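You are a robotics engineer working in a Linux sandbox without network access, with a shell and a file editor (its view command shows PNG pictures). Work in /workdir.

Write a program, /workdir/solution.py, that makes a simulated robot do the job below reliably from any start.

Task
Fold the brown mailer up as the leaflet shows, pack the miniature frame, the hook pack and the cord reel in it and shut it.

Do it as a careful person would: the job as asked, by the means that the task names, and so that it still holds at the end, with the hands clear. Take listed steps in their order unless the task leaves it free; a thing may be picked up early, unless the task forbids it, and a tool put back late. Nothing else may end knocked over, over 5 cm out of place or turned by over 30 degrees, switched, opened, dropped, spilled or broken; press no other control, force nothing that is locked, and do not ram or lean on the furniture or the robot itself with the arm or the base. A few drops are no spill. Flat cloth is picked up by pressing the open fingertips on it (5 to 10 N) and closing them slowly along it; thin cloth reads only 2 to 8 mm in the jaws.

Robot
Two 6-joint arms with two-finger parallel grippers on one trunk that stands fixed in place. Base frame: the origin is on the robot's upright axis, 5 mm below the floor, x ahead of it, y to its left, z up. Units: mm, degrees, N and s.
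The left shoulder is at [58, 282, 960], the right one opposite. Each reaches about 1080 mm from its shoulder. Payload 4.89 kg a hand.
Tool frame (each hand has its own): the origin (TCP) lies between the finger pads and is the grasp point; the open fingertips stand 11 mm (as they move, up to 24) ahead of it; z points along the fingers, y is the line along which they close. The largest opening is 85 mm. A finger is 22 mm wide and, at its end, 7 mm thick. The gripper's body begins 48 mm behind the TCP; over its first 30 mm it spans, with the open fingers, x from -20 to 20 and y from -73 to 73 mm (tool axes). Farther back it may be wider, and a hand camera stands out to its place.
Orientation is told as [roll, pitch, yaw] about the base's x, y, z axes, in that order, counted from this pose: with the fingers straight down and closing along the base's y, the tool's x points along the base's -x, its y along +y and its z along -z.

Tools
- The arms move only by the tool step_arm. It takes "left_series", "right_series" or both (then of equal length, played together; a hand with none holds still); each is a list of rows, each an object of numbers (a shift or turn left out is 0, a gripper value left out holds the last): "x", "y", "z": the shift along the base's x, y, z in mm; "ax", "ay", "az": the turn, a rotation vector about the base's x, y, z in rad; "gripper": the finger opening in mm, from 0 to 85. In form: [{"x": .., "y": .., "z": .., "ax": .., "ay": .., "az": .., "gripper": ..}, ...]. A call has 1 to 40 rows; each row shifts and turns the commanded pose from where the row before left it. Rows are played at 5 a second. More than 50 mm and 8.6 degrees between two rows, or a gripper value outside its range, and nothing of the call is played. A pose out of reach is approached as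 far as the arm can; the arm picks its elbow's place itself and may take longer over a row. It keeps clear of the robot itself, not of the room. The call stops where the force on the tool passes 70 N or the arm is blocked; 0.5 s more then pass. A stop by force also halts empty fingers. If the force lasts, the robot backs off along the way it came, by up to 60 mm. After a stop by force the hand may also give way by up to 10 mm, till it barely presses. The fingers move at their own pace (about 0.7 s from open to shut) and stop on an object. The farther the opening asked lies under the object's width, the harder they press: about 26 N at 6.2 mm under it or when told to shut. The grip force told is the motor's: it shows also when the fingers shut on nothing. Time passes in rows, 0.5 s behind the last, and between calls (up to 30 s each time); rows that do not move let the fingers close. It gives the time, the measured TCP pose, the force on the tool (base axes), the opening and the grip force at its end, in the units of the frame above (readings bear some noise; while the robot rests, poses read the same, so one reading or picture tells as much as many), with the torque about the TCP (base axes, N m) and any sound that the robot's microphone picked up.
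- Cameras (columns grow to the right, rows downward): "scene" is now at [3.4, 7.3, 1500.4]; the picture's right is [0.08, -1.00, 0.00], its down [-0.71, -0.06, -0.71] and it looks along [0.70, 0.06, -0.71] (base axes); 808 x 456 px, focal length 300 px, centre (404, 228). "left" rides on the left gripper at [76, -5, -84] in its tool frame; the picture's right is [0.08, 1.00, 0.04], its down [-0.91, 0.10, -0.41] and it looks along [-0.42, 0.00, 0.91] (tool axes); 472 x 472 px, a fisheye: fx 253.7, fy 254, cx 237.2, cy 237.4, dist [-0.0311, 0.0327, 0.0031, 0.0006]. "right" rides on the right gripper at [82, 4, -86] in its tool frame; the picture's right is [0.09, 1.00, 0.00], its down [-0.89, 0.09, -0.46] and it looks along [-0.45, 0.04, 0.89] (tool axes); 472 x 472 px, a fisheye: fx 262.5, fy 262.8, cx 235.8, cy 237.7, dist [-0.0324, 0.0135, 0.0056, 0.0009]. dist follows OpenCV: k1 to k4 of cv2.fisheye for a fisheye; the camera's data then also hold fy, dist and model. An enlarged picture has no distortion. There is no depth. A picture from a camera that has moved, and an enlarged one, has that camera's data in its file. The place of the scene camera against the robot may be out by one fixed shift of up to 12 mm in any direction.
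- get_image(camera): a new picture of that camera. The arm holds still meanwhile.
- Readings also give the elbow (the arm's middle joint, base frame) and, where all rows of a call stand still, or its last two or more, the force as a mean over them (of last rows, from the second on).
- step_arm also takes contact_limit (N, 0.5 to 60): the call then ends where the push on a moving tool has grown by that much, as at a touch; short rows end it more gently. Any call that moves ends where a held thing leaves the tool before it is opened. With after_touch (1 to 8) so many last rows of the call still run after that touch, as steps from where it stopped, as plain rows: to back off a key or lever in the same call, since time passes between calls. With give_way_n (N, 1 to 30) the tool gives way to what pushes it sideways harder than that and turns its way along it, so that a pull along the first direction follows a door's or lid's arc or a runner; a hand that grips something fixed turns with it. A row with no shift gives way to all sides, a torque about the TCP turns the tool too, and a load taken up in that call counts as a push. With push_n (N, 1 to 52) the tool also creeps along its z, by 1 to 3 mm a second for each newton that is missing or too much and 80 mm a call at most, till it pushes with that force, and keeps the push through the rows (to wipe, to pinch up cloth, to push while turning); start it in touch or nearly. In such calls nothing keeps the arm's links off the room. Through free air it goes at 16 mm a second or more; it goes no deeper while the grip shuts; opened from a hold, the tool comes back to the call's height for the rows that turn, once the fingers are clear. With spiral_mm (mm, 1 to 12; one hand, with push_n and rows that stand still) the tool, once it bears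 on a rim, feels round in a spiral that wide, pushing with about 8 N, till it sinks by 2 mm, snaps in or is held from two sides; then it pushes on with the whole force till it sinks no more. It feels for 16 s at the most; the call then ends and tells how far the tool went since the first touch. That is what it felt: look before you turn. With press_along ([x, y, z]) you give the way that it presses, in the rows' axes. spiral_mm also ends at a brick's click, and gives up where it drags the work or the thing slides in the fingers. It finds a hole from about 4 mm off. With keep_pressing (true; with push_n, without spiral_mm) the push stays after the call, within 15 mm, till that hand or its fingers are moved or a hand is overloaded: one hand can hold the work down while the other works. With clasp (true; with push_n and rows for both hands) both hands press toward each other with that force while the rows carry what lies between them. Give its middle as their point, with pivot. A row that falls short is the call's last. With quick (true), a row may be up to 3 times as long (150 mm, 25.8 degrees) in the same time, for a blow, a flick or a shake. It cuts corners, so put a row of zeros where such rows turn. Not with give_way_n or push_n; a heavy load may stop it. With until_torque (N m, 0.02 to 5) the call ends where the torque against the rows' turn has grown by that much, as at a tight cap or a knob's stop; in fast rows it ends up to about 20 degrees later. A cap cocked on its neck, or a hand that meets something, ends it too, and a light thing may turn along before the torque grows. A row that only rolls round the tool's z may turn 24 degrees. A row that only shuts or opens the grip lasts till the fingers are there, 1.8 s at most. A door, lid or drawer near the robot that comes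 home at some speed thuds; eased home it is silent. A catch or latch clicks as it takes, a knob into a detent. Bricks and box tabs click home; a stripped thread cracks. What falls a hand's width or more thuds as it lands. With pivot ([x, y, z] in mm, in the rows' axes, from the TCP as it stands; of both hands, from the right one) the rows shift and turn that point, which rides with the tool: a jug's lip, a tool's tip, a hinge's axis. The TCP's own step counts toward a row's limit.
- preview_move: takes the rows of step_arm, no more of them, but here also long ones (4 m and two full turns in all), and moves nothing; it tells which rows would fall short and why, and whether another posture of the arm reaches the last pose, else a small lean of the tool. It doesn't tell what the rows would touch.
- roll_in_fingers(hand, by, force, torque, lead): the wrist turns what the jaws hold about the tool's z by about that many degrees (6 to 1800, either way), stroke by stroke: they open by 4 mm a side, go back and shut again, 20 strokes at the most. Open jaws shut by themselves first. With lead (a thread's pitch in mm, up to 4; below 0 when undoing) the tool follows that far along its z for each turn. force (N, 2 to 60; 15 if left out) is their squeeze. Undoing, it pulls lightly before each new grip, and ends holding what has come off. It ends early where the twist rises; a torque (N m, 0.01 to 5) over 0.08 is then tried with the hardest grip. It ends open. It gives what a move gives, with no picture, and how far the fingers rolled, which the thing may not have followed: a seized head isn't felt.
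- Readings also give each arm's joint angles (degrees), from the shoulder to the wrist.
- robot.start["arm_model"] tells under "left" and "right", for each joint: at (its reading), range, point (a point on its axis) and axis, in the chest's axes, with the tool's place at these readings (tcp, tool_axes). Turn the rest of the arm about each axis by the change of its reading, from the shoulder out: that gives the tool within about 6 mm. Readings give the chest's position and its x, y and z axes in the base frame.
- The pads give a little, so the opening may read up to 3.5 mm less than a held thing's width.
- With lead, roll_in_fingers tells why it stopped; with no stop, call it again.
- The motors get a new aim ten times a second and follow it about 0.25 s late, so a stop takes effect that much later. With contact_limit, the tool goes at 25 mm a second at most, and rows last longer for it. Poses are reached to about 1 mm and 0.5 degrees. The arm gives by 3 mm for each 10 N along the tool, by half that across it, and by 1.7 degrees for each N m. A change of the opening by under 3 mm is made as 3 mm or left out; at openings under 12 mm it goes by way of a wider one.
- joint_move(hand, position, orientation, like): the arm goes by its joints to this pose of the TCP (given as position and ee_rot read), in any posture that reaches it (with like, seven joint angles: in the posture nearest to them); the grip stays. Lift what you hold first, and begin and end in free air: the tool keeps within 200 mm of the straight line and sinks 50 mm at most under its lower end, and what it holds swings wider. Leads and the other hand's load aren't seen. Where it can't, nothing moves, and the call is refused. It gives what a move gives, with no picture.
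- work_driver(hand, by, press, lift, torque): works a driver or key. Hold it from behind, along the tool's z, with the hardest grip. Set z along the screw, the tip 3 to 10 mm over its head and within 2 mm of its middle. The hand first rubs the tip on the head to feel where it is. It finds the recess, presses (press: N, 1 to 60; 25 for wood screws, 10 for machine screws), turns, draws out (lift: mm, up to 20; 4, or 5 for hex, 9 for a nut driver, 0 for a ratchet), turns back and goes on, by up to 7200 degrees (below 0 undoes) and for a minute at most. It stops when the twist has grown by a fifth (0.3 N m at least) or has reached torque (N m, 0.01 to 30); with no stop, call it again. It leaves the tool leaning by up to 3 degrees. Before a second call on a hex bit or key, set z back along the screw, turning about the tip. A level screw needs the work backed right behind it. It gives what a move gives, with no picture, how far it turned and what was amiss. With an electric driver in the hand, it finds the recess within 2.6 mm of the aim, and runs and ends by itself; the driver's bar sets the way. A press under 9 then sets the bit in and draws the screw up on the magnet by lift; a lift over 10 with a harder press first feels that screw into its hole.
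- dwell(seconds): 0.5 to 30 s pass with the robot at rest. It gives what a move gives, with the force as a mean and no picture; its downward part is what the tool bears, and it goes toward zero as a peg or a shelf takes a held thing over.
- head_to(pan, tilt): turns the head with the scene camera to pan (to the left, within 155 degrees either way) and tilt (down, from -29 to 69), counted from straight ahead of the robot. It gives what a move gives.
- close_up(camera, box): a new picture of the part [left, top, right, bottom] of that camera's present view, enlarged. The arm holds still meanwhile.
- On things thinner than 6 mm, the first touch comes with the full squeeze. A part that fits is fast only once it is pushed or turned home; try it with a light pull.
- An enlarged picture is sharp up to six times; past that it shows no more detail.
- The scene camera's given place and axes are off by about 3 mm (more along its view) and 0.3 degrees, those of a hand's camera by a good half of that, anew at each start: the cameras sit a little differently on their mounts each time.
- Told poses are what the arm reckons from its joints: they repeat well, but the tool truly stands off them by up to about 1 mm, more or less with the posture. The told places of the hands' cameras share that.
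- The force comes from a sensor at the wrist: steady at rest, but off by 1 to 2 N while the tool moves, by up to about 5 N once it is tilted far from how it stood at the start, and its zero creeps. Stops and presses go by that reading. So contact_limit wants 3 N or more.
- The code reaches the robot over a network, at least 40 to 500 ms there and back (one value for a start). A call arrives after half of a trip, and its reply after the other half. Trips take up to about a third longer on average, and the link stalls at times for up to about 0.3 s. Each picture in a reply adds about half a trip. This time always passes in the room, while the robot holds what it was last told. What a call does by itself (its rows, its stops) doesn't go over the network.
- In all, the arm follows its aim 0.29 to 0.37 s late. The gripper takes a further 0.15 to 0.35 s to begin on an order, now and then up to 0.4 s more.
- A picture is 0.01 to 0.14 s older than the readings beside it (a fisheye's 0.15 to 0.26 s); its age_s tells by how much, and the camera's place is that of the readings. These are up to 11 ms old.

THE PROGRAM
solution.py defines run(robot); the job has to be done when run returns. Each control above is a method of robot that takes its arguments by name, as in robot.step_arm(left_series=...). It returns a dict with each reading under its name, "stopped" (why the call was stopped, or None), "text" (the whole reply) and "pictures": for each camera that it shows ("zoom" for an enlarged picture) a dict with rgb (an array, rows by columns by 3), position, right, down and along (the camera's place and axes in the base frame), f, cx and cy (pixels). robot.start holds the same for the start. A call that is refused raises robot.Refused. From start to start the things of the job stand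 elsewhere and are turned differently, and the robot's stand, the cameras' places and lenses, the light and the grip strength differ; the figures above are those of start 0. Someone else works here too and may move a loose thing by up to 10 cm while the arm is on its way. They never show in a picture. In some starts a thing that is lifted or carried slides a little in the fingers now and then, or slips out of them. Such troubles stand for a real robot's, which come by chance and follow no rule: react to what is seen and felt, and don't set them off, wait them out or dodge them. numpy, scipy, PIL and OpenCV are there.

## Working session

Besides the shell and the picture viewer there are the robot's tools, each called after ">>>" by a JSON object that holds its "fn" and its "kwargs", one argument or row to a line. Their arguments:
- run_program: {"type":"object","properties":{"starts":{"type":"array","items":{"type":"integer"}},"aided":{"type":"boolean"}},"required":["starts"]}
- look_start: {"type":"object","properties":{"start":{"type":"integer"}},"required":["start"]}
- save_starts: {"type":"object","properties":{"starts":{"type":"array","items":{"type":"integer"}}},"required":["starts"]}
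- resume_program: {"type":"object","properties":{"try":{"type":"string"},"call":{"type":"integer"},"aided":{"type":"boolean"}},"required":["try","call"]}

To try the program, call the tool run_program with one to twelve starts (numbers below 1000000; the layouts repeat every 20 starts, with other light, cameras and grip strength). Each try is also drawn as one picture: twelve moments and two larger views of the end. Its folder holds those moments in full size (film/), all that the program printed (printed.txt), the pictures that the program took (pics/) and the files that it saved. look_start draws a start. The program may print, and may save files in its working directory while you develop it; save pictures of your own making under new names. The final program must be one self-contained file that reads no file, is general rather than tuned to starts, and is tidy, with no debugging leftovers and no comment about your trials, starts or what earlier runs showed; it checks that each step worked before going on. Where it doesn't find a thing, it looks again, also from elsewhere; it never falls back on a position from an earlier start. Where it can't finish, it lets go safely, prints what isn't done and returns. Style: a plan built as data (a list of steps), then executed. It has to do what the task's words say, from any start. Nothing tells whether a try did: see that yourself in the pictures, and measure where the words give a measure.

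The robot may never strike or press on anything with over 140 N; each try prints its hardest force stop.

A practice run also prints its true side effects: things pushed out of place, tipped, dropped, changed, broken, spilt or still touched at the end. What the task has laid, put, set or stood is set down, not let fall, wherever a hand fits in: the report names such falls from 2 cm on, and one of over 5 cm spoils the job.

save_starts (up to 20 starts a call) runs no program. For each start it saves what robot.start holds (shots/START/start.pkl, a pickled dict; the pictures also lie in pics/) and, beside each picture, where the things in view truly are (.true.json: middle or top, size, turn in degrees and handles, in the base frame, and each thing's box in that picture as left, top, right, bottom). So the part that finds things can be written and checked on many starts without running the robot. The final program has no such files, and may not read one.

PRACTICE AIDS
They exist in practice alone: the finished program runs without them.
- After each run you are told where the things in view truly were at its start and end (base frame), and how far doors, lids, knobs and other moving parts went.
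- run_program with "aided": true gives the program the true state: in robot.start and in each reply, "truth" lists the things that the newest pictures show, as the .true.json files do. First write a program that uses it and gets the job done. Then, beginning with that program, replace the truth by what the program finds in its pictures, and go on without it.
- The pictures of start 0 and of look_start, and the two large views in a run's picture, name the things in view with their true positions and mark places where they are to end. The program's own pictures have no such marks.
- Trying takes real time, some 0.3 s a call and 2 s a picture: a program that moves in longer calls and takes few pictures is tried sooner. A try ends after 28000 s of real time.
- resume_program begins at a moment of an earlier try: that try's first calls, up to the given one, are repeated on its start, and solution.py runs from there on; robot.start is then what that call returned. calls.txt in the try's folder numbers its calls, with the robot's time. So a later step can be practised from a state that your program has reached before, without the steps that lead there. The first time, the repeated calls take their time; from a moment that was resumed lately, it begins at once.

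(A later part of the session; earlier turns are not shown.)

>>> {"fn": "run_program", "kwargs": {
  "starts": [100,101,102,103,104,105,106,107,108,109],
  "aided": false
}}

```text
start 100: the program ran to its end; ended at 1080 s after 447 calls; force stops 0; side effects: none; picture: runs/048_start100/film.png
truly, at the start (base frame, mm): brown mailer middle [646.0, -76.0, 747.0], turned -53.0 degrees; miniature frame middle [610.0, 229.0, 753.0], turned 172.0 degrees; brown mailer inside top [650.0, -74.0, 748.0], turned -53.0 degrees; hook pack middle [958.0, -2.0, 754.0], turned 97.0 degrees; cord reel middle [869.0, 109.0, 755.0], turned -75.0 degrees; brown mailer front wall middle [581.0, -126.0, 747.0], turned to 0.0 degrees (shut 90.0, open 0.0); mailer leaflet middle [866.0, 290.0, 878.0], turned -39.0 degrees; brown mailer right front ear middle [648.0, -213.0, 747.0], turned to -0.0 degrees (shut 90.0, open 0.0); brown mailer left inner wall middle [541.0, 62.0, 747.0], turned to 0.0 degrees (shut 90.0, open 0.0); brown mailer left front ear middle [515.0, -38.0, 747.0], turned to -0.0 degrees (shut 90.0, open 0.0); brown mailer left lid wing middle [720.0, 101.0, 747.0], turned to 0.0 degrees (shut 90.0, open 0.0); brown mailer left back ear middle [645.0, 60.0, 747.0], turned to 0.0 degrees (shut 90.0, open 0.0); brown mailer left wall top middle [559.0, 39.0, 747.0], turned to 0.0 degrees (shut 90.0, open 0.0); light switch rocker middle [911.0, 385.0, 1198.0], turned to 7.0 degrees (shut -7.0, open 7.0); brown mailer right outer wall middle [716.0, -168.0, 747.0], turned to -0.0 degrees (shut 90.0, open 0.0); door lever middle [613.0, 671.0, 1026.0], turned to -0.0 degrees (shut 0.0, open 40.0)
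truly, at the end (base frame, mm): brown mailer middle [560.0, -22.0, 747.0], turned -58.0 degrees; miniature frame middle [542.0, 14.0, 756.0], turned -152.0 degrees; brown mailer inside top [563.0, -20.0, 748.0], turned -58.0 degrees; hook pack middle [595.0, -32.0, 757.0], turned 32.0 degrees; cord reel middle [553.0, -56.0, 758.0], turned -88.0 degrees; door lever middle [613.0, 671.0, 1026.0], turned to -0.0 degrees (shut 0.0, open 40.0)
truly, parts that move: brown mailer front wall turns from 90 (shut) to 0 (open) degrees: 0 at the start, 0 to 136.9 on the way, 89.3 at the end; brown mailer right front ear turns from 90 (shut) to 0 (open) degrees: -0 at the start, -4.8 to 163 on the way, 89.5 at the end; brown mailer left inner wall turns from 90 (shut) to 0 (open) degrees: 0 at the start, 0 to 111.9 on the way, 86.7 at the end; brown mailer left front ear turns from 90 (shut) to 0 (open) degrees: -0 at the start, -4.8 to 161.4 on the way, 89.5 at the end; brown mailer left lid wing turns from 90 (shut) to 0 (open) degrees: 0 at the start, 0 to 159.4 on the way, 93.8 at the end; brown mailer left back ear turns from 90 (shut) to 0 (open) degrees: 0 at the start, -59.1 to 165.1 on the way, 89.5 at the end; brown mailer left wall top turns from 90 (shut) to 0 (open) degrees: 0 at the start, 0 to 98.7 on the way, 92.5 at the end; light switch rocker turns from -7 (shut) to 7 (open) degrees: 7 at the start, 7 to 7 on the way, 7 at the end

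start 101: the program ran to its end; ended at 938 s after 462 calls; force stops 0; side effects: none; picture: runs/048_start101/film.png
truly, at the start (base frame, mm): brown mailer middle [544.0, 87.0, 748.0], turned -55.0 degrees; miniature frame middle [568.0, 310.0, 755.0], turned 67.0 degrees; brown mailer inside top [547.0, 89.0, 750.0], turned -55.0 degrees; hook pack middle [803.0, -60.0, 756.0], turned 104.0 degrees; cord reel middle [820.0, 24.0, 756.0], turned -29.0 degrees; mailer leaflet middle [832.0, 350.0, 880.0], turned -38.0 degrees; brown mailer right front ear middle [540.0, -50.0, 748.0], turned to -0.0 degrees (shut 90.0, open 0.0); brown mailer left lid wing middle [625.0, 261.0, 748.0], turned to 0.0 degrees (shut 90.0, open 0.0); brown mailer right inner wall middle [644.0, -56.0, 748.0], turned to 0.0 degrees (shut 90.0, open 0.0); brown mailer right wall top middle [627.0, -32.0, 748.0], turned to 0.0 degrees (shut 90.0, open 0.0); brown mailer right outer wall middle [610.0, -8.0, 748.0], turned to -0.0 degrees (shut 90.0, open 0.0); brown mailer left back ear middle [548.0, 223.0, 748.0], turned to 0.0 degrees (shut 90.0, open 0.0); brown mailer tuck flap middle [742.0, 225.0, 748.0], turned to -0.0 degrees (shut 90.0, open 0.0); brown mailer front wall middle [476.0, 39.0, 748.0], turned to 0.0 degrees (shut 90.0, open 0.0); brown mailer lid middle [679.0, 181.0, 748.0], turned to -0.0 degrees (shut 90.0, open 0.0); brown mailer right back ear middle [674.0, 44.0, 748.0], turned to 0.0 degrees (shut 90.0, open 0.0)
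truly, at the end (base frame, mm): brown mailer middle [533.0, 59.0, 748.0], turned -78.0 degrees; miniature frame middle [527.0, 97.0, 758.0], turned 11.0 degrees; brown mailer inside top [537.0, 60.0, 750.0], turned -78.0 degrees; hook pack middle [516.0, 27.0, 759.0], turned -168.0 degrees; cord reel middle [566.0, 39.0, 759.0], turned -63.0 degrees; brown mailer left wall top middle [516.0, 142.0, 801.0], turned to 92.5 degrees (shut 90.0, open 0.0); door lever middle [574.0, 729.0, 1028.0], turned to -0.0 degrees (shut 0.0, open 40.0); brown mailer left front ear middle [484.0, 136.0, 774.0], turned to 89.5 degrees (shut 90.0, open 0.0); brown mailer left outer wall middle [515.0, 146.0, 775.0], turned to 89.5 degrees (shut 90.0, open 0.0); brown mailer left lid wing middle [518.0, 133.0, 780.0], turned to 94.9 degrees (shut 90.0, open 0.0); brown mailer left inner wall middle [517.0, 139.0, 775.0], turned to 86.7 degrees (shut 90.0, open 0.0); brown mailer left back ear middle [547.0, 149.0, 773.0], turned to 89.5 degrees (shut 90.0, open 0.0)
truly, parts that move: brown mailer right front ear turns from 90 (shut) to 0 (open) degrees: -0 at the start, -5.5 to 164.9 on the way, 89.8 at the end; brown mailer left lid wing turns from 90 (shut) to 0 (open) degrees: 0 at the start, 0 to 161.9 on the way, 94.9 at the end; brown mailer right inner wall turns from 90 (shut) to 0 (open) degrees: 0 at the start, 0 to 111.2 on the way, 86.5 at the end; brown mailer right wall top turns from 90 (shut) to 0 (open) degrees: 0 at the start, 0 to 99 on the way, 92.7 at the end; brown mailer right outer wall turns from 90 (shut) to 0 (open) degrees: -0 at the start, -0 to 90.6 on the way, 89.5 at the end; brown mailer left back ear turns from 90 (shut) to 0 (open) degrees: 0 at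 the start, -64.1 to 162 on the way, 89.5 at the end; brown mailer tuck flap turns from 90 (shut) to 0 (open) degrees: -0 at the start, -19.7 to 110.6 on the way, 88.6 at the end; brown mailer front wall turns from 90 (shut) to 0 (open) degrees: 0 at the start, 0 to 137.3 on the way, 89.4 at the end

start 102: the program ran to its end; ended at 1008 s after 494 calls; force stops 0; side effects: none; picture: runs/048_start102/film.png
truly, at the start (base frame, mm): brown mailer middle [530.0, 49.0, 751.0], turned -65.0 degrees; miniature frame middle [613.0, 271.0, 757.0], turned -90.0 degrees; brown mailer inside top [534.0, 51.0, 752.0], turned -65.0 degrees; hook pack middle [934.0, -1.0, 758.0], turned -151.0 degrees; cord reel middle [673.0, -167.0, 758.0], turned 129.0 degrees; brown mailer left lid wing middle [639.0, 206.0, 751.0], turned to 0.0 degrees (shut 90.0, open 0.0); brown mailer left back ear middle [557.0, 183.0, 751.0], turned to 0.0 degrees (shut 90.0, open 0.0); brown mailer left inner wall middle [456.0, 206.0, 751.0], turned to 0.0 degrees (shut 90.0, open 0.0); brown mailer left wall top middle [469.0, 180.0, 751.0], turned to 0.0 degrees (shut 90.0, open 0.0); brown mailer right front ear middle [503.0, -85.0, 751.0], turned to -0.0 degrees (shut 90.0, open 0.0); brown mailer right inner wall middle [605.0, -109.0, 751.0], turned to 0.0 degrees (shut 90.0, open 0.0); brown mailer left outer wall middle [481.0, 153.0, 751.0], turned to -0.0 degrees (shut 90.0, open 0.0); brown mailer right wall top middle [592.0, -82.0, 751.0], turned to 0.0 degrees (shut 90.0, open 0.0); brown mailer right outer wall middle [579.0, -55.0, 751.0], turned to -0.0 degrees (shut 90.0, open 0.0); mailer leaflet middle [852.0, 287.0, 882.0], turned -43.0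 degrees; brown mailer lid middle [679.0, 119.0, 751.0], turned to -0.0 degrees (shut 90.0, open 0.0)
truly, at the end (base frame, mm): brown mailer middle [521.0, 27.0, 751.0], turned -82.0 degrees; miniature frame middle [517.0, 67.0, 760.0], turned 7.0 degrees; brown mailer inside top [525.0, 28.0, 752.0], turned -82.0 degrees; hook pack middle [549.0, 5.0, 761.0], turned -170.0 degrees; cord reel middle [500.0, 0.0, 761.0], turned 137.0 degrees; door lever middle [626.0, 685.0, 1030.0], turned to -0.0 degrees (shut 0.0, open 40.0); brown mailer left wall top middle [509.0, 111.0, 804.0], turned to 92.6 degrees (shut 90.0, open 0.0); brown mailer left outer wall middle [509.0, 115.0, 778.0], turned to 89.5 degrees (shut 90.0, open 0.0); brown mailer left inner wall middle [510.0, 108.0, 778.0], turned to 86.6 degrees (shut 90.0, open 0.0); brown mailer left lid wing middle [511.0, 102.0, 783.0], turned to 95.1 degrees (shut 90.0, open 0.0)
truly, parts that move: brown mailer left lid wing turns from 90 (shut) to 0 (open) degrees: 0 at the start, 0 to 162.3 on the way, 95.1 at the end; brown mailer left back ear turns from 90 (shut) to 0 (open) degrees: 0 at the start, -66.5 to 164.3 on the way, 89.5 at the end; brown mailer left inner wall turns from 90 (shut) to 0 (open) degrees: 0 at the start, 0 to 110.8 on the way, 86.6 at the end; brown mailer left wall top turns from 90 (shut) to 0 (open) degrees: 0 at the start, 0 to 99.1 on the way, 92.6 at the end; brown mailer right front ear turns from 90 (shut) to 0 (open) degrees: -0 at the start, -0.5 to 170.6 on the way, 89.5 at the end; brown mailer right inner wall turns from 90 (shut) to 0 (open) degrees: 0 at the start, 0 to 111.8 on the way, 85.6 at the end; brown mailer left outer wall turns from 90 (shut) to 0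 (open) degrees: -0 at the start, -0 to 90.5 on the way, 89.5 at the end; brown mailer right wall top turns from 90 (shut) to 0 (open) degrees: 0 at the start, 0 to 98.4 on the way, 93.6 at the end
Trying to pack the cord reel: the right jaws read 32 mm, not 34 to 47

start 103: the program ran to its end; ended at 936 s after 464 calls; force stops 0; side effects: none; picture: runs/048_start103/film.png
truly, at the start (base frame, mm): brown mailer middle [584.0, -111.0, 741.0], turned -58.0 degrees; miniature frame middle [672.0, 177.0, 748.0], turned -51.0 degrees; brown mailer inside top [587.0, -109.0, 742.0], turned -58.0 degrees; hook pack middle [856.0, -100.0, 748.0], turned -119.0 degrees; cord reel middle [808.0, -225.0, 749.0], turned 140.0 degrees; brown mailer right inner wall middle [675.0, -259.0, 741.0], turned to 0.0 degrees (shut 90.0, open 0.0); brown mailer right wall top middle [659.0, -234.0, 741.0], turned to 0.0 degrees (shut 90.0, open 0.0); brown mailer right front ear middle [571.0, -247.0, 741.0], turned to -0.0 degrees (shut 90.0, open 0.0); brown mailer right outer wall middle [644.0, -209.0, 741.0], turned to -0.0 degrees (shut 90.0, open 0.0); box frame door middle [878.0, -256.0, 921.0], turned to 105.0 degrees (shut 0.0, open 105.0); brown mailer right back ear middle [711.0, -162.0, 741.0], turned to 0.0 degrees (shut 90.0, open 0.0); brown mailer front wall middle [513.0, -154.0, 741.0], turned to 0.0 degrees (shut 90.0, open 0.0); brown mailer left inner wall middle [492.0, 37.0, 741.0], turned to 0.0 degrees (shut 90.0, open 0.0); brown mailer left back ear middle [596.0, 25.0, 741.0], turned to 0.0 degrees (shut 90.0, open 0.0); brown mailer left wall top middle [508.0, 12.0, 741.0], turned to 0.0 degrees (shut 90.0, open 0.0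); brown mailer back wall middle [654.0, -68.0, 741.0], turned to -0.0 degrees (shut 90.0, open 0.0)
truly, at the end (base frame, mm): brown mailer middle [516.0, -78.0, 741.0], turned -83.0 degrees; miniature frame middle [510.0, -39.0, 751.0], turned 7.0 degrees; brown mailer inside top [520.0, -77.0, 742.0], turned -83.0 degrees; hook pack middle [544.0, -102.0, 751.0], turned -173.0 degrees; cord reel middle [493.0, -104.0, 752.0], turned -168.0 degrees; brown mailer right wall top middle [526.0, -162.0, 794.0], turned to 93.6 degrees (shut 90.0, open 0.0); brown mailer right front ear middle [495.0, -166.0, 766.0], turned to 89.5 degrees (shut 90.0, open 0.0); door lever middle [749.0, 550.0, 1020.0], turned to -0.0 degrees (shut 0.0, open 40.0); brown mailer right outer wall middle [527.0, -166.0, 768.0], turned to 89.5 degrees (shut 90.0, open 0.0); brown mailer right lid wing middle [525.0, -152.0, 773.0], turned to 97.3 degrees (shut 90.0, open 0.0); brown mailer right inner wall middle [526.0, -159.0, 767.0], turned to 85.7 degrees (shut 90.0, open 0.0); brown mailer right back ear middle [557.0, -159.0, 766.0], turned to 89.5 degrees (shut 90.0, open 0.0); door middle [568.0, 775.0, 998.0], turned to 0.0 degrees (shut 0.0, open 100.0); brown mailer front wall middle [460.0, -84.0, 767.0], turned to 89.5 degrees (shut 90.0, open 0.0); brown mailer lid middle [517.0, -78.0, 792.0], turned to 91.5 degrees (shut 90.0, open 0.0); brown mailer tuck flap middle [463.0, -84.0, 766.0], turned to 88.0 degrees (shut 90.0, open 0.0)
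truly, parts that move: brown mailer right inner wall turns from 90 (shut) to 0 (open) degrees: 0 at the start, 0 to 113.6 on the way, 85.7 at the end; brown mailer right wall top turns from 90 (shut) to 0 (open) degrees: 0 at the start, 0 to 99 on the way, 93.6 at the end; brown mailer right front ear turns from 90 (shut) to 0 (open) degrees: -0 at the start, -2.4 to 165.7 on the way, 89.5 at the end; brown mailer right outer wall turns from 90 (shut) to 0 (open) degrees: -0 at the start, -0 to 90.6 on the way, 89.5 at the end; box frame door turns from 0 (shut) to 105 (open) degrees: 105 at the start, 105 to 105 on the way, 105 at the end; brown mailer right back ear turns from 90 (shut) to 0 (open) degrees: 0 at the start, -65.4 to 162.3 on the way, 89.5 at the end; brown mailer front wall turns from 90 (shut) to 0 (open) degrees: 0 at the start, 0 to 135.6 on the way, 89.5 at the end; brown mailer left inner wall turns from 90 (shut) to 0 (open) degrees: 0 at the start, 0 to 111.7 on the way, 86.7 at the end

start 104: the program ran to its end; ended at 1016 s after 478 calls; force stops 0; side effects: none; picture: runs/048_start104/film.png
truly, at the start (base frame, mm): brown mailer middle [530.0, -78.0, 738.0], turned -40.0 degrees; miniature frame middle [511.0, 159.0, 745.0], turned 23.0 degrees; brown mailer inside top [533.0, -75.0, 740.0], turned -40.0 degrees; hook pack middle [887.0, -160.0, 746.0], turned -60.0 degrees; cord reel middle [789.0, -192.0, 746.0], turned 148.0 degrees; brown mailer right front ear middle [561.0, -211.0, 738.0], turned to -0.0 degrees (shut 90.0, open 0.0); brown mailer right inner wall middle [663.0, -190.0, 738.0], turned to 0.0 degrees (shut 90.0, open 0.0); brown mailer right wall top middle [641.0, -171.0, 738.0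], turned to 0.0 degrees (shut 90.0, open 0.0); brown mailer right outer wall middle [618.0, -152.0, 738.0], turned to -0.0 degrees (shut 90.0, open 0.0); mailer leaflet middle [854.0, 126.0, 870.0], turned -57.0 degrees; box frame door middle [845.0, -227.0, 920.0], turned to 105.0 degrees (shut 0.0, open 105.0); brown mailer tuck flap middle [686.0, 107.0, 738.0], turned to -0.0 degrees (shut 90.0, open 0.0); brown mailer front wall middle [477.0, -141.0, 738.0], turned to 0.0 degrees (shut 90.0, open 0.0); brown mailer left lid wing middle [563.0, 111.0, 738.0], turned to 0.0 degrees (shut 90.0, open 0.0); brown mailer lid middle [636.0, 48.0, 738.0], turned to -0.0 degrees (shut 90.0, open 0.0); light switch rocker middle [926.0, 202.0, 1190.0], turned to 7.0 degrees (shut -7.0, open 7.0)
truly, at the end (base frame, mm): brown mailer middle [488.0, -106.0, 738.0], turned -75.0 degrees; miniature frame middle [485.0, -66.0, 748.0], turned 8.0 degrees; brown mailer inside top [492.0, -105.0, 740.0], turned -75.0 degrees; hook pack middle [518.0, -129.0, 749.0], turned 15.0 degrees; cord reel middle [471.0, -139.0, 749.0], turned -148.0 degrees; brown mailer right wall top middle [511.0, -188.0, 791.0], turned to 93.5 degrees (shut 90.0, open 0.0); brown mailer right lid wing middle [508.0, -179.0, 771.0], turned to 94.1 degrees (shut 90.0, open 0.0); brown mailer right outer wall middle [511.0, -192.0, 765.0], turned to 89.5 degrees (shut 90.0, open 0.0); brown mailer right inner wall middle [510.0, -185.0, 765.0], turned to 85.7 degrees (shut 90.0, open 0.0); door lever middle [735.0, 569.0, 1018.0], turned to -0.0 degrees (shut 0.0, open 40.0); brown mailer tuck flap middle [436.0, -120.0, 766.0], turned to 89.5 degrees (shut 90.0, open 0.0); brown mailer front wall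 middle [433.0, -121.0, 765.0], turned to 89.3 degrees (shut 90.0, open 0.0); brown mailer lid middle [489.0, -106.0, 791.0], turned to 90.0 degrees (shut 90.0, open 0.0)
truly, parts that move: brown mailer right front ear turns from 90 (shut) to 0 (open) degrees: -0 at the start, -5.4 to 167.1 on the way, 89.5 at the end; brown mailer right inner wall turns from 90 (shut) to 0 (open) degrees: 0 at the start, 0 to 110.6 on the way, 85.7 at the end; brown mailer right wall top turns from 90 (shut) to 0 (open) degrees: 0 at the start, 0 to 98.9 on the way, 93.5 at the end; brown mailer right outer wall turns from 90 (shut) to 0 (open) degrees: -0 at the start, -0 to 90.6 on the way, 89.5 at the end; box frame door turns from 0 (shut) to 105 (open) degrees: 105 at the start, 105 to 105 on the way, 105 at the end; brown mailer tuck flap turns from 90 (shut) to 0 (open) degrees: -0 at the start, -15.3 to 112.2 on the way, 89.5 at the end; brown mailer front wall turns from 90 (shut) to 0 (open) degrees: 0 at the start, 0 to 137.2 on the way, 89.3 at the end; brown mailer left lid wing turns from 90 (shut) to 0 (open) degrees: 0 at the start, 0 to 161.2 on the way, 94.1 at the end
Trying to pack the cord reel: the left jaws read 33 mm, not 36 to 48

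start 105: the program ran to its end; ended at 1081 s after 438 calls; force stops 0; side effects: none; picture: runs/048_start105/film.png
truly, at the start (base frame, mm): brown mailer middle [736.0, -110.0, 746.0], turned -36.0 degrees; miniature frame middle [672.0, 143.0, 753.0], turned 18.0 degrees; brown mailer inside top [738.0, -107.0, 747.0], turned -36.0 degrees; hook pack middle [779.0, 159.0, 752.0], turned -157.0 degrees; cord reel middle [980.0, -50.0, 753.0], turned 81.0 degrees; brown mailer front wall middle [687.0, -177.0, 746.0], turned to 0.0 degrees (shut 90.0, open 0.0); brown mailer right front ear middle [777.0, -241.0, 746.0], turned to -0.0 degrees (shut 90.0, open 0.0); brown mailer left front ear middle [599.0, -112.0, 746.0], turned to -0.0 degrees (shut 90.0, open 0.0); brown mailer right outer wall middle [829.0, -178.0, 746.0], turned to -0.0 degrees (shut 90.0, open 0.0); brown mailer right wall top middle [853.0, -195.0, 746.0], turned to 0.0 degrees (shut 90.0, open 0.0); brown mailer right inner wall middle [877.0, -212.0, 746.0], turned to 0.0 degrees (shut 90.0, open 0.0); brown mailer left lid wing middle [755.0, 80.0, 746.0], turned to 0.0 degrees (shut 90.0, open 0.0); door lever middle [744.0, 589.0, 1025.0], turned to -0.0 degrees (shut 0.0, open 40.0); brown mailer left inner wall middle [595.0, -8.0, 746.0], turned to 0.0 degrees (shut 90.0, open 0.0); brown mailer left back ear middle [695.0, 20.0, 746.0], turned to 0.0 degrees (shut 90.0, open 0.0); brown mailer left outer wall middle [643.0, -43.0, 746.0], turned to -0.0 degrees (shut 90.0, open 0.0)
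truly, at the end (base frame, mm): brown mailer middle [594.0, -45.0, 746.0], turned -63.0 degrees; miniature frame middle [579.0, -3.0, 756.0], turned -158.0 degrees; brown mailer inside top [598.0, -43.0, 747.0], turned -63.0 degrees; hook pack middle [586.0, -80.0, 755.0], turned -153.0 degrees; cord reel middle [632.0, -53.0, 756.0], turned 154.0 degrees; door lever middle [744.0, 589.0, 1025.0], turned to -0.0 degrees (shut 0.0, open 40.0); door middle [532.0, 785.0, 1003.0], turned to 0.0 degrees (shut 0.0, open 100.0)
truly, parts that move: brown mailer front wall turns from 90 (shut) to 0 (open) degrees: 0 at the start, 0 to 136.6 on the way, 89.3 at the end; brown mailer right front ear turns from 90 (shut) to 0 (open) degrees: -0 at the start, -4.1 to 164.1 on the way, 89.5 at the end; brown mailer left front ear turns from 90 (shut) to 0 (open) degrees: -0 at the start, -4.1 to 163.8 on the way, 89.5 at the end; brown mailer right outer wall turns from 90 (shut) to 0 (open) degrees: -0 at the start, -0 to 90.6 on the way, 89.5 at the end; brown mailer right wall top turns from 90 (shut) to 0 (open) degrees: 0 at the start, 0 to 98.9 on the way, 93.6 at the end; brown mailer right inner wall turns from 90 (shut) to 0 (open) degrees: 0 at the start, 0 to 110.6 on the way, 85.7 at the end; brown mailer left lid wing turns from 90 (shut) to 0 (open) degrees: 0 at the start, 0 to 157.1 on the way, 89.7 at the end; door lever turns from 0 (shut) to 40 (open) degrees: -0 at the start, -0 to -0 on the way, -0 at the end

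start 106: the program ran to its end; ended at 887 s after 433 calls; force stops 0; side effects: none; picture: runs/048_start106/film.png
truly, at the start (base frame, mm): brown mailer middle [463.0, -121.0, 734.0], turned -55.0 degrees; miniature frame middle [487.0, 110.0, 740.0], turned 78.0 degrees; brown mailer inside top [467.0, -119.0, 735.0], turned -55.0 degrees; hook pack middle [732.0, -161.0, 741.0], turned -100.0 degrees; cord reel middle [728.0, -239.0, 741.0], turned -58.0 degrees; brown mailer right inner wall middle [564.0, -263.0, 734.0], turned to 0.0 degrees (shut 90.0, open 0.0); left brass clasp middle [732.0, -556.0, 776.0], turned to 80.0 degrees (shut 0.0, open 80.0); mailer leaflet middle [811.0, 117.0, 865.0], turned -53.0 degrees; brown mailer left lid wing middle [543.0, 53.0, 734.0], turned to 0.0 degrees (shut 90.0, open 0.0); brown mailer right wall top middle [547.0, -240.0, 734.0], turned to 0.0 degrees (shut 90.0, open 0.0); brown mailer tuck flap middle [661.0, 19.0, 734.0], turned to -0.0 degrees (shut 90.0, open 0.0); brown mailer right outer wall middle [530.0, -215.0, 734.0], turned to -0.0 degrees (shut 90.0, open 0.0); box frame door middle [945.0, -276.0, 921.0], turned to 105.0 degrees (shut 0.0, open 105.0); box frame middle [862.0, -440.0, 760.0], turned -27.0 degrees; brown mailer lid middle [598.0, -26.0, 734.0], turned to -0.0 degrees (shut 90.0, open 0.0); brown mailer right back ear middle [593.0, -164.0, 734.0], turned to 0.0 degrees (shut 90.0, open 0.0)
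truly, at the end (base frame, mm): brown mailer middle [488.0, -158.0, 734.0], turned -71.0 degrees; miniature frame middle [480.0, -118.0, 743.0], turned 17.0 degrees; brown mailer inside top [491.0, -157.0, 735.0], turned -71.0 degrees; hook pack middle [521.0, -176.0, 744.0], turned -161.0 degrees; cord reel middle [475.0, -187.0, 744.0], turned -129.0 degrees; door lever middle [665.0, 545.0, 1013.0], turned to -0.0 degrees (shut 0.0, open 40.0); brown mailer right wall top middle [515.0, -239.0, 787.0], turned to 93.7 degrees (shut 90.0, open 0.0); brown mailer right front ear middle [484.0, -249.0, 760.0], turned to 89.5 degrees (shut 90.0, open 0.0); brown mailer right lid wing middle [511.0, -230.0, 767.0], turned to 94.1 degrees (shut 90.0, open 0.0); brown mailer right outer wall middle [516.0, -242.0, 761.0], turned to 89.5 degrees (shut 90.0, open 0.0); brown mailer right inner wall middle [514.0, -235.0, 761.0], turned to 85.5 degrees (shut 90.0, open 0.0); brown mailer tuck flap middle [437.0, -175.0, 763.0], turned to 90.1 degrees (shut 90.0, open 0.0); brown mailer lid middle [488.0, -158.0, 786.0], turned to 89.4 degrees (shut 90.0, open 0.0); brown mailer front wall middle [434.0, -176.0, 760.0], turned to 89.2 degrees (shut 90.0, open 0.0); brown mailer right back ear middle [544.0, -229.0, 759.0], turned to 89.5 degrees (shut 90.0, open 0.0); door middle [488.0, 773.0, 992.0], turned to 0.0 degrees (shut 0.0, open 100.0)
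truly, parts that move: brown mailer right inner wall turns from 90 (shut) to 0 (open) degrees: 0 at the start, 0 to 110.8 on the way, 85.5 at the end; left brass clasp turns from 0 (shut) to 80 (open) degrees: 80 at the start, 80 to 80 on the way, 80 at the end; brown mailer left lid wing turns from 90 (shut) to 0 (open) degrees: 0 at the start, 0 to 161.8 on the way, 94.9 at the end; brown mailer right wall top turns from 90 (shut) to 0 (open) degrees: 0 at the start, 0 to 99 on the way, 93.7 at the end; brown mailer tuck flap turns from 90 (shut) to 0 (open) degrees: -0 at the start, -14.9 to 110.9 on the way, 90.1 at the end; brown mailer right outer wall turns from 90 (shut) to 0 (open) degrees: -0 at the start, -0 to 90.6 on the way, 89.5 at the end; box frame door turns from 0 (shut) to 105 (open) degrees: 105 at the start, 105 to 105 on the way, 105 at the end; brown mailer lid turns from 90 (shut) to 0 (open) degrees: -0 at the start, -57.4 to 89.4 on the way, 89.4 at the end

start 107: the program ran to its end; ended at 979 s after 463 calls; force stops 0; side effects: none; picture: runs/048_start107/film.png
truly, at the start (base frame, mm): brown mailer middle [496.0, -116.0, 736.0], turned -23.0 degrees; miniature frame middle [490.0, 167.0, 743.0], turned 166.0 degrees; brown mailer inside top [497.0, -112.0, 737.0], turned -23.0 degrees; hook pack middle [821.0, -62.0, 743.0], turned 78.0 degrees; cord reel middle [733.0, -113.0, 743.0], turned 136.0 degrees; left brass clasp middle [641.0, -380.0, 778.0], turned to 80.0 degrees (shut 0.0, open 80.0); light switch rocker middle [846.0, 294.0, 1187.0], turned to 7.0 degrees (shut -7.0, open 7.0); mailer leaflet middle [795.0, 193.0, 867.0], turned -46.0 degrees; brown mailer right front ear middle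 [565.0, -234.0, 736.0], turned to -0.0 degrees (shut 90.0, open 0.0); right brass clasp middle [729.0, -471.0, 778.0], turned to 80.0 degrees (shut 0.0, open 80.0); brown mailer tuck flap middle [589.0, 108.0, 736.0], turned to -0.0 degrees (shut 90.0, open 0.0); brown mailer right inner wall middle [656.0, -183.0, 736.0], turned to 0.0 degrees (shut 90.0, open 0.0); brown mailer right wall top middle [629.0, -172.0, 736.0], turned to 0.0 degrees (shut 90.0, open 0.0); brown mailer right outer wall middle [602.0, -160.0, 736.0], turned to -0.0 degrees (shut 90.0, open 0.0); brown mailer front wall middle [464.0, -192.0, 736.0], turned to 0.0 degrees (shut 90.0, open 0.0); box frame middle [802.0, -313.0, 761.0], turned -46.0 degrees
truly, at the end (base frame, mm): brown mailer middle [500.0, -88.0, 736.0], turned -95.0 degrees; miniature frame middle [506.0, -49.0, 746.0], turned 177.0 degrees; brown mailer inside top [504.0, -88.0, 737.0], turned -95.0 degrees; hook pack middle [518.0, -119.0, 746.0], turned 175.0 degrees; cord reel middle [471.0, -112.0, 746.0], turned -138.0 degrees; brown mailer right wall top middle [493.0, -173.0, 788.0], turned to 92.8 degrees (shut 90.0, open 0.0); brown mailer right front ear middle [461.0, -170.0, 761.0], turned to 89.5 degrees (shut 90.0, open 0.0); brown mailer right outer wall middle [492.0, -176.0, 762.0], turned to 89.5 degrees (shut 90.0, open 0.0); brown mailer right lid wing middle [494.0, -163.0, 768.0], turned to 94.1 degrees (shut 90.0, open 0.0); brown mailer right inner wall middle [493.0, -169.0, 762.0], turned to 86.4 degrees (shut 90.0, open 0.0); left brass clasp middle [641.0, -380.0, 778.0], turned to 80.0 degrees (shut 0.0, open 80.0); brown mailer right back ear middle [524.0, -175.0, 760.0], turned to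 89.5 degrees (shut 90.0, open 0.0); brown mailer lid middle [501.0, -88.0, 787.0], turned to 91.1 degrees (shut 90.0, open 0.0); brown mailer front wall middle [444.0, -83.0, 762.0], turned to 89.6 degrees (shut 90.0, open 0.0); brown mailer tuck flap middle [447.0, -83.0, 762.0], turned to 88.4 degrees (shut 90.0, open 0.0)
truly, parts that move: left brass clasp turns from 0 (shut) to 80 (open) degrees: 80 at the start, 80 to 80 on the way, 80 at the end; light switch rocker turns from -7 (shut) to 7 (open) degrees: 7 at the start, 7 to 7 on the way, 7 at the end; brown mailer right front ear turns from 90 (shut) to 0 (open) degrees: -0 at the start, -2.6 to 166 on the way, 89.5 at the end; right brass clasp turns from 0 (shut) to 80 (open) degrees: 80 at the start, 80 to 80 on the way, 80 at the end; brown mailer tuck flap turns from 90 (shut) to 0 (open) degrees: -0 at the start, -15.1 to 110.9 on the way, 88.4 at the end; brown mailer right inner wall turns from 90 (shut) to 0 (open) degrees: 0 at the start, 0 to 110.7 on the way, 86.4 at the end; brown mailer right wall top turns from 90 (shut) to 0 (open) degrees: 0 at the start, 0 to 98.8 on the way, 92.8 at the end; brown mailer right outer wall turns from 90 (shut) to 0 (open) degrees: -0 at the start, -0 to 90.5 on the way, 89.5 at the end

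start 108: the program ran to its end; ended at 860 s after 436 calls; force stops 0; side effects: none; picture: runs/048_start108/film.png
truly, at the start (base frame, mm): brown mailer middle [571.0, -232.0, 737.0], turned -60.0 degrees; miniature frame middle [636.0, 8.0, 744.0], turned -25.0 degrees; brown mailer inside top [574.0, -230.0, 738.0], turned -60.0 degrees; hook pack middle [771.0, -358.0, 744.0], turned -9.0 degrees; cord reel middle [826.0, -291.0, 744.0], turned 123.0 degrees; brown mailer right front ear middle [556.0, -368.0, 737.0], turned to -0.0 degrees (shut 90.0, open 0.0); brown mailer front wall middle [499.0, -274.0, 737.0], turned to 0.0 degrees (shut 90.0, open 0.0); brown mailer right outer wall middle [629.0, -331.0, 737.0], turned to -0.0 degrees (shut 90.0, open 0.0); brown mailer right wall top middle [644.0, -357.0, 737.0], turned to 0.0 degrees (shut 90.0, open 0.0); brown mailer right inner wall middle [659.0, -382.0, 737.0], turned to 0.0 degrees (shut 90.0, open 0.0); left brass clasp middle [691.0, -620.0, 780.0], turned to 80.0 degrees (shut 0.0, open 80.0); brown mailer left back ear middle [586.0, -96.0, 737.0], turned to 0.0 degrees (shut 90.0, open 0.0); brown mailer left front ear middle [445.0, -179.0, 737.0], turned to -0.0 degrees (shut 90.0, open 0.0); brown mailer left inner wall middle [483.0, -82.0, 737.0], turned to 0.0 degrees (shut 90.0, open 0.0); brown mailer left lid wing middle [665.0, -65.0, 737.0], turned to 0.0 degrees (shut 90.0, open 0.0); brown mailer left wall top middle [498.0, -107.0, 737.0], turned to 0.0 degrees (shut 90.0, open 0.0)
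truly, at the end (base frame, mm): brown mailer middle [500.0, -132.0, 737.0], turned -78.0 degrees; miniature frame middle [495.0, -91.0, 747.0], turned -169.0 degrees; brown mailer inside top [504.0, -131.0, 738.0], turned -78.0 degrees; hook pack middle [484.0, -163.0, 747.0], turned 11.0 degrees; cord reel middle [533.0, -151.0, 747.0], turned 134.0 degrees; brown mailer right wall top middle [517.0, -216.0, 790.0], turned to 93.5 degrees (shut 90.0, open 0.0); brown mailer right front ear middle [486.0, -222.0, 762.0], turned to 89.5 degrees (shut 90.0, open 0.0); brown mailer right lid wing middle [515.0, -206.0, 770.0], turned to 93.1 degrees (shut 90.0, open 0.0); brown mailer right outer wall middle [518.0, -219.0, 763.0], turned to 89.5 degrees (shut 90.0, open 0.0); brown mailer right inner wall middle [516.0, -212.0, 763.0], turned to 85.7 degrees (shut 90.0, open 0.0); brown mailer right back ear middle [548.0, -209.0, 762.0], turned to 89.5 degrees (shut 90.0, open 0.0); brown mailer tuck flap middle [447.0, -143.0, 766.0], turned to 89.7 degrees (shut 90.0, open 0.0); brown mailer lid middle [501.0, -132.0, 789.0], turned to 89.8 degrees (shut 90.0, open 0.0); brown mailer front wall middle [444.0, -144.0, 763.0], turned to 89.7 degrees (shut 90.0, open 0.0); door middle [652.0, 690.0, 994.0], turned to 0.0 degrees (shut 0.0, open 100.0); door lever middle [807.0, 446.0, 1016.0], turned to -0.0 degrees (shut 0.0, open 40.0)
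truly, parts that move: brown mailer right front ear turns from 90 (shut) to 0 (open) degrees: -0 at the start, -3.3 to 161.5 on the way, 89.5 at the end; brown mailer front wall turns from 90 (shut) to 0 (open) degrees: 0 at the start, 0 to 136.2 on the way, 89.7 at the end; brown mailer right outer wall turns from 90 (shut) to 0 (open) degrees: -0 at the start, -0 to 90.5 on the way, 89.5 at the end; brown mailer right wall top turns from 90 (shut) to 0 (open) degrees: 0 at the start, 0 to 98.6 on the way, 93.5 at the end; brown mailer right inner wall turns from 90 (shut) to 0 (open) degrees: 0 at the start, 0 to 110.9 on the way, 85.7 at the end; left brass clasp turns from 0 (shut) to 80 (open) degrees: 80 at the start, 80 to 80 on the way, 80 at the end; brown mailer left back ear turns from 90 (shut) to 0 (open) degrees: 0 at the start, -63.9 to 161.9 on the way, 89.5 at the end; brown mailer left front ear turns from 90 (shut) to 0 (open) degrees: -0 at the start, -3.3 to 163.4 on the way, 89.5 at the end

start 109: the program ran to its end; ended at 987 s after 484 calls; force stops 0; side effects: none; picture: runs/048_start109/film.png
truly, at the start (base frame, mm): brown mailer middle [493.0, -158.0, 736.0], turned -40.0 degrees; miniature frame middle [549.0, 151.0, 743.0], turned 18.0 degrees; brown mailer inside top [496.0, -155.0, 738.0], turned -40.0 degrees; hook pack middle [757.0, -197.0, 744.0], turned -108.0 degrees; cord reel middle [875.0, -167.0, 744.0], turned -24.0 degrees; mailer leaflet middle [807.0, 107.0, 868.0], turned -50.0 degrees; light switch rocker middle [870.0, 191.0, 1188.0], turned to 7.0 degrees (shut -7.0, open 7.0); brown mailer right front ear middle [524.0, -291.0, 736.0], turned to -0.0 degrees (shut 90.0, open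 0.0); left brass clasp middle [689.0, -435.0, 775.0], turned to 80.0 degrees (shut 0.0, open 80.0); brown mailer tuck flap middle [649.0, 27.0, 736.0], turned to -0.0 degrees (shut 90.0, open 0.0); brown mailer right inner wall middle [626.0, -270.0, 736.0], turned to 0.0 degrees (shut 90.0, open 0.0); brown mailer right wall top middle [604.0, -251.0, 736.0], turned to 0.0 degrees (shut 90.0, open 0.0); brown mailer right outer wall middle [581.0, -232.0, 736.0], turned to -0.0 degrees (shut 90.0, open 0.0); brown mailer front wall middle [440.0, -221.0, 736.0], turned to 0.0 degrees (shut 90.0, open 0.0); brown mailer left lid wing middle [526.0, 31.0, 736.0], turned to 0.0 degrees (shut 90.0, open 0.0); brown mailer lid middle [599.0, -32.0, 736.0], turned to -0.0 degrees (shut 90.0, open 0.0)
truly, at the end (base frame, mm): brown mailer middle [492.0, -155.0, 736.0], turned -82.0 degrees; miniature frame middle [489.0, -113.0, 746.0], turned 8.0 degrees; brown mailer inside top [496.0, -154.0, 738.0], turned -82.0 degrees; hook pack middle [473.0, -185.0, 747.0], turned 8.0 degrees; cord reel middle [523.0, -176.0, 747.0], turned 30.0 degrees; door lever middle [636.0, 532.0, 1016.0], turned to -0.0 degrees (shut 0.0, open 40.0); brown mailer right wall top middle [504.0, -239.0, 789.0], turned to 93.5 degrees (shut 90.0, open 0.0); brown mailer right lid wing middle [503.0, -230.0, 769.0], turned to 93.8 degrees (shut 90.0, open 0.0); brown mailer right outer wall middle [505.0, -242.0, 763.0], turned to 89.5 degrees (shut 90.0, open 0.0); brown mailer right inner wall middle [504.0, -235.0, 763.0], turned to 85.7 degrees (shut 90.0, open 0.0); brown mailer lid middle [493.0, -154.0, 788.0], turned to 90.4 degrees (shut 90.0, open 0.0); door middle [453.0, 754.0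, 994.0], turned to 0.0 degrees (shut 0.0, open 100.0); brown mailer tuck flap middle [439.0, -162.0, 764.0], turned to 89.2 degrees (shut 90.0, open 0.0); brown mailer front wall middle [436.0, -163.0, 763.0], turned to 89.4 degrees (shut 90.0, open 0.0); brown mailer back wall middle [548.0, -146.0, 763.0], turned to 91.0 degrees (shut 90.0, open 0.0); brown mailer left wall top middle [480.0, -70.0, 789.0], turned to 91.9 degrees (shut 90.0, open 0.0)
truly, parts that move: light switch rocker turns from -7 (shut) to 7 (open) degrees: 7 at the start, 7 to 7 on the way, 7 at the end; brown mailer right front ear turns from 90 (shut) to 0 (open) degrees: -0 at the start, -6 to 163.6 on the way, 89.5 at the end; left brass clasp turns from 0 (shut) to 80 (open) degrees: 80 at the start, 80 to 80 on the way, 80 at the end; brown mailer tuck flap turns from 90 (shut) to 0 (open) degrees: -0 at the start, -14.7 to 112.1 on the way, 89.2 at the end; brown mailer right inner wall turns from 90 (shut) to 0 (open) degrees: 0 at the start, 0 to 112.3 on the way, 85.7 at the end; brown mailer right wall top turns from 90 (shut) to 0 (open) degrees: 0 at the start, 0 to 98.7 on the way, 93.5 at the end; brown mailer right outer wall turns from 90 (shut) to 0 (open) degrees: -0 at the start, -0 to 90.6 on the way, 89.5 at the end; brown mailer front wall turns from 90 (shut) to 0 (open) degrees: 0 at the start, 0 to 137.5 on the way, 89.4 at the end
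Trying to pack the cord reel: the right jaws read 30 mm, not 32 to 45
```

```bash
cd /workdir; cp solution.py /tmp/solution_048.py; ls runs/048_start100 runs/048_start100/film; ls runs/048_start102/pics | wc -l; cat dev/t_moved.py | head -30
```

```text
runs/048_start100:
calls.txt
film
film.png
pics
printed.txt
solution.py

runs/048_start100/film:
00_0s.png
01_32s.png
02_74s.png
03_112s.png
04_165s.png
05_239s.png
06_372s.png
07_516s.png
08_680s.png
09_814s.png
10_952s.png
11_1080s.png
228
"""t_moved.py RUNGLOB: when did bystanders move"""
import glob,pickle,sys,numpy as np
for d in sorted(glob.glob('/workdir/runs/'+sys.argv[1]+'*')):
    last={}
    for f in sorted(glob.glob(d+'/v*.pkl')):
        q=pickle.load(open(f,'rb'))
        for k,t in q['truth'].items():
            if k.startswith('brown') or k in('miniature frame','hook pack','cord reel') or 'yaw' not in t: continue
            now=np.r_[t['centre'],t['yaw']]
            if k in last and abs(now-last[k][0]).max()>2: print(d[-2:],last[k][1],f[-14:-4],q['goal'],k,(now-last[k][0]).round())
            last[k]=now,f.split('/')[-1][:4]
```

View /workdir/runs/048_start100/film.png

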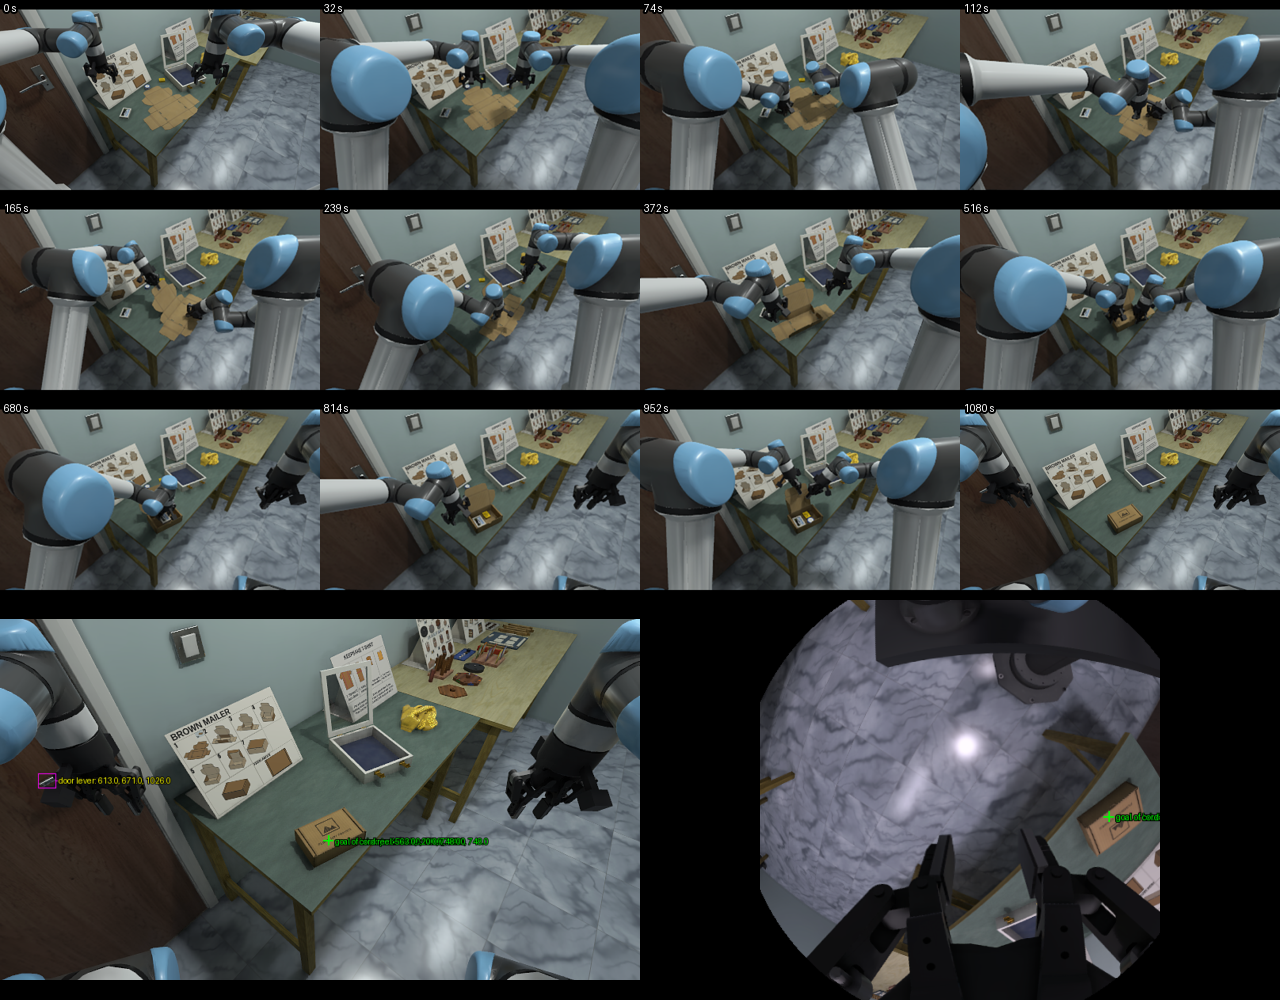

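```bash
cd /workdir; ls runs/048_start102/pics | tail -6; head -3 runs/048_start102/calls.txt; grep -n "close_up\|head_to" runs/048_start10[249]/calls.txt; cat > dev/ends.py <<'EOF'
import glob,sys,cv2,numpy as np
T=[]
for d in sorted(glob.glob('/workdir/runs/'+sys.argv[1]+'*')):
    f=sorted(glob.glob(d+'/pics/*right.png'))[-1]; im=cv2.imread(f)
    im=cv2.resize(im[:380,46:426],(320,320)); cv2.putText(im,d.split('start')[-1],(5,20),0,0.7,(0,255,255),2); T.append(im)
while len(T)%5: T.append(0*T[0])
cv2.imwrite('/workdir/dev/ends_%s.png'%sys.argv[1],np.vstack([np.hstack(T[i:i+5]) for i in range(0,len(T),5)]))
EOF
python3 dev/ends.py 048
```

```text
523_right.json
523_right.png
547_left.json
547_left.png
548_right.json
548_right.png
1 2.1 s step_arm
2 3.2 s dwell
3 3.4 s get_image
runs/048_start102/calls.txt:4:4 3.9 s close_up
runs/048_start102/calls.txt:369:369 763.1 s close_up
runs/048_start104/calls.txt:4:4 4.2 s close_up
runs/048_start104/calls.txt:352:352 749.3 s close_up
runs/048_start109/calls.txt:4:4 3.9 s close_up
runs/048_start109/calls.txt:348:348 701.9 s close_up
```

View /workdir/dev/ends_048.png

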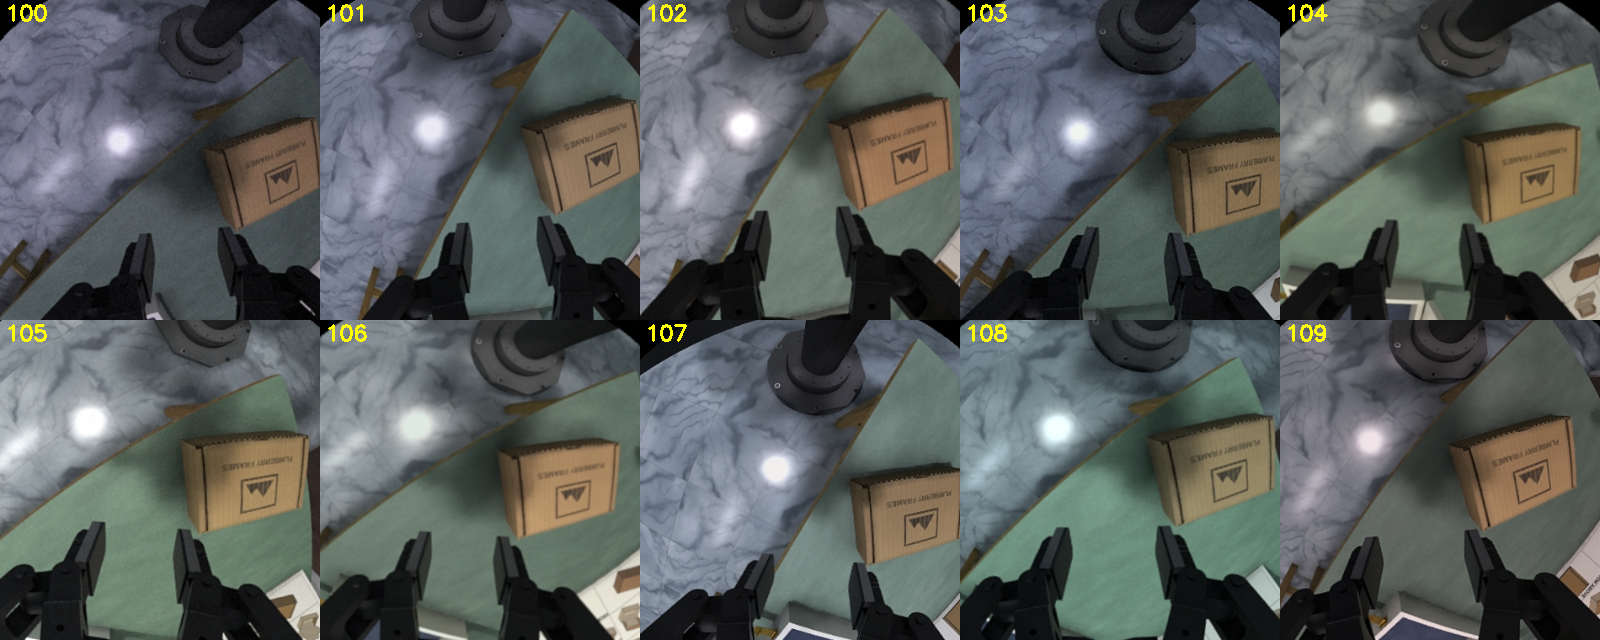

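```bash
cd /workdir; sed -n 345,370p runs/048_start102/calls.txt | tr '\n' ';'; echo; cat > dev/reel.py <<'EOF'
import glob,sys,cv2,numpy as np
R=[]
for n,h in ((102,'right'),(104,'left'),(109,'right')):
    fs=sorted(glob.glob(f'/workdir/runs/048_start{n}/pics/*.png'))
    z=[i for i,f in enumerate(fs) if 'zoom' in f]
    print([f.split('/')[-1] for f in fs[z[1]-8:z[1]+1]])
    row=[cv2.imread(fs[z[0]]),cv2.imread(fs[z[1]-4]),cv2.imread(fs[z[1]])]
    row=[cv2.resize(im,(w,360)) for im,w in zip(row,(500,360,500))]
    R.append(np.hstack(row))
cv2.imwrite('/workdir/dev/reel_048.png',np.vstack(R))
EOF
python3 dev/reel.py
```

```text
345 723.9 s step_arm;346 725.7 s step_arm;347 727.8 s step_arm;348 729.0 s dwell;349 729.1 s get_image;350 729.4 s get_image;351 733.4 s step_arm;352 734.5 s dwell;353 734.7 s get_image;354 735.0 s get_image;355 740.0 s step_arm;356 741.2 s dwell;357 741.4 s get_image;358 745.9 s step_arm;359 747.4 s step_arm;360 749.0 s step_arm;361 755.1 s step_arm;362 757.0 s step_arm;363 758.2 s dwell;364 758.4 s get_image;365 758.6 s get_image;366 761.5 s step_arm;367 762.7 s dwell;368 762.9 s get_image;369 763.1 s close_up;370 765.2 s step_arm;
['398_left.png', '399_right.png', '402_left.png', '403_right.png', '406_right.png', '414_left.png', '415_right.png', '418_scene.png', '419_zoom.png']
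['378_left.png', '379_right.png', '382_left.png', '383_right.png', '387_left.png', '394_left.png', '395_right.png', '398_scene.png', '399_zoom.png']
['367_right.png', '370_right.png', '378_left.png', '379_right.png', '382_right.png', '389_left.png', '390_right.png', '393_scene.png', '394_zoom.png']
```

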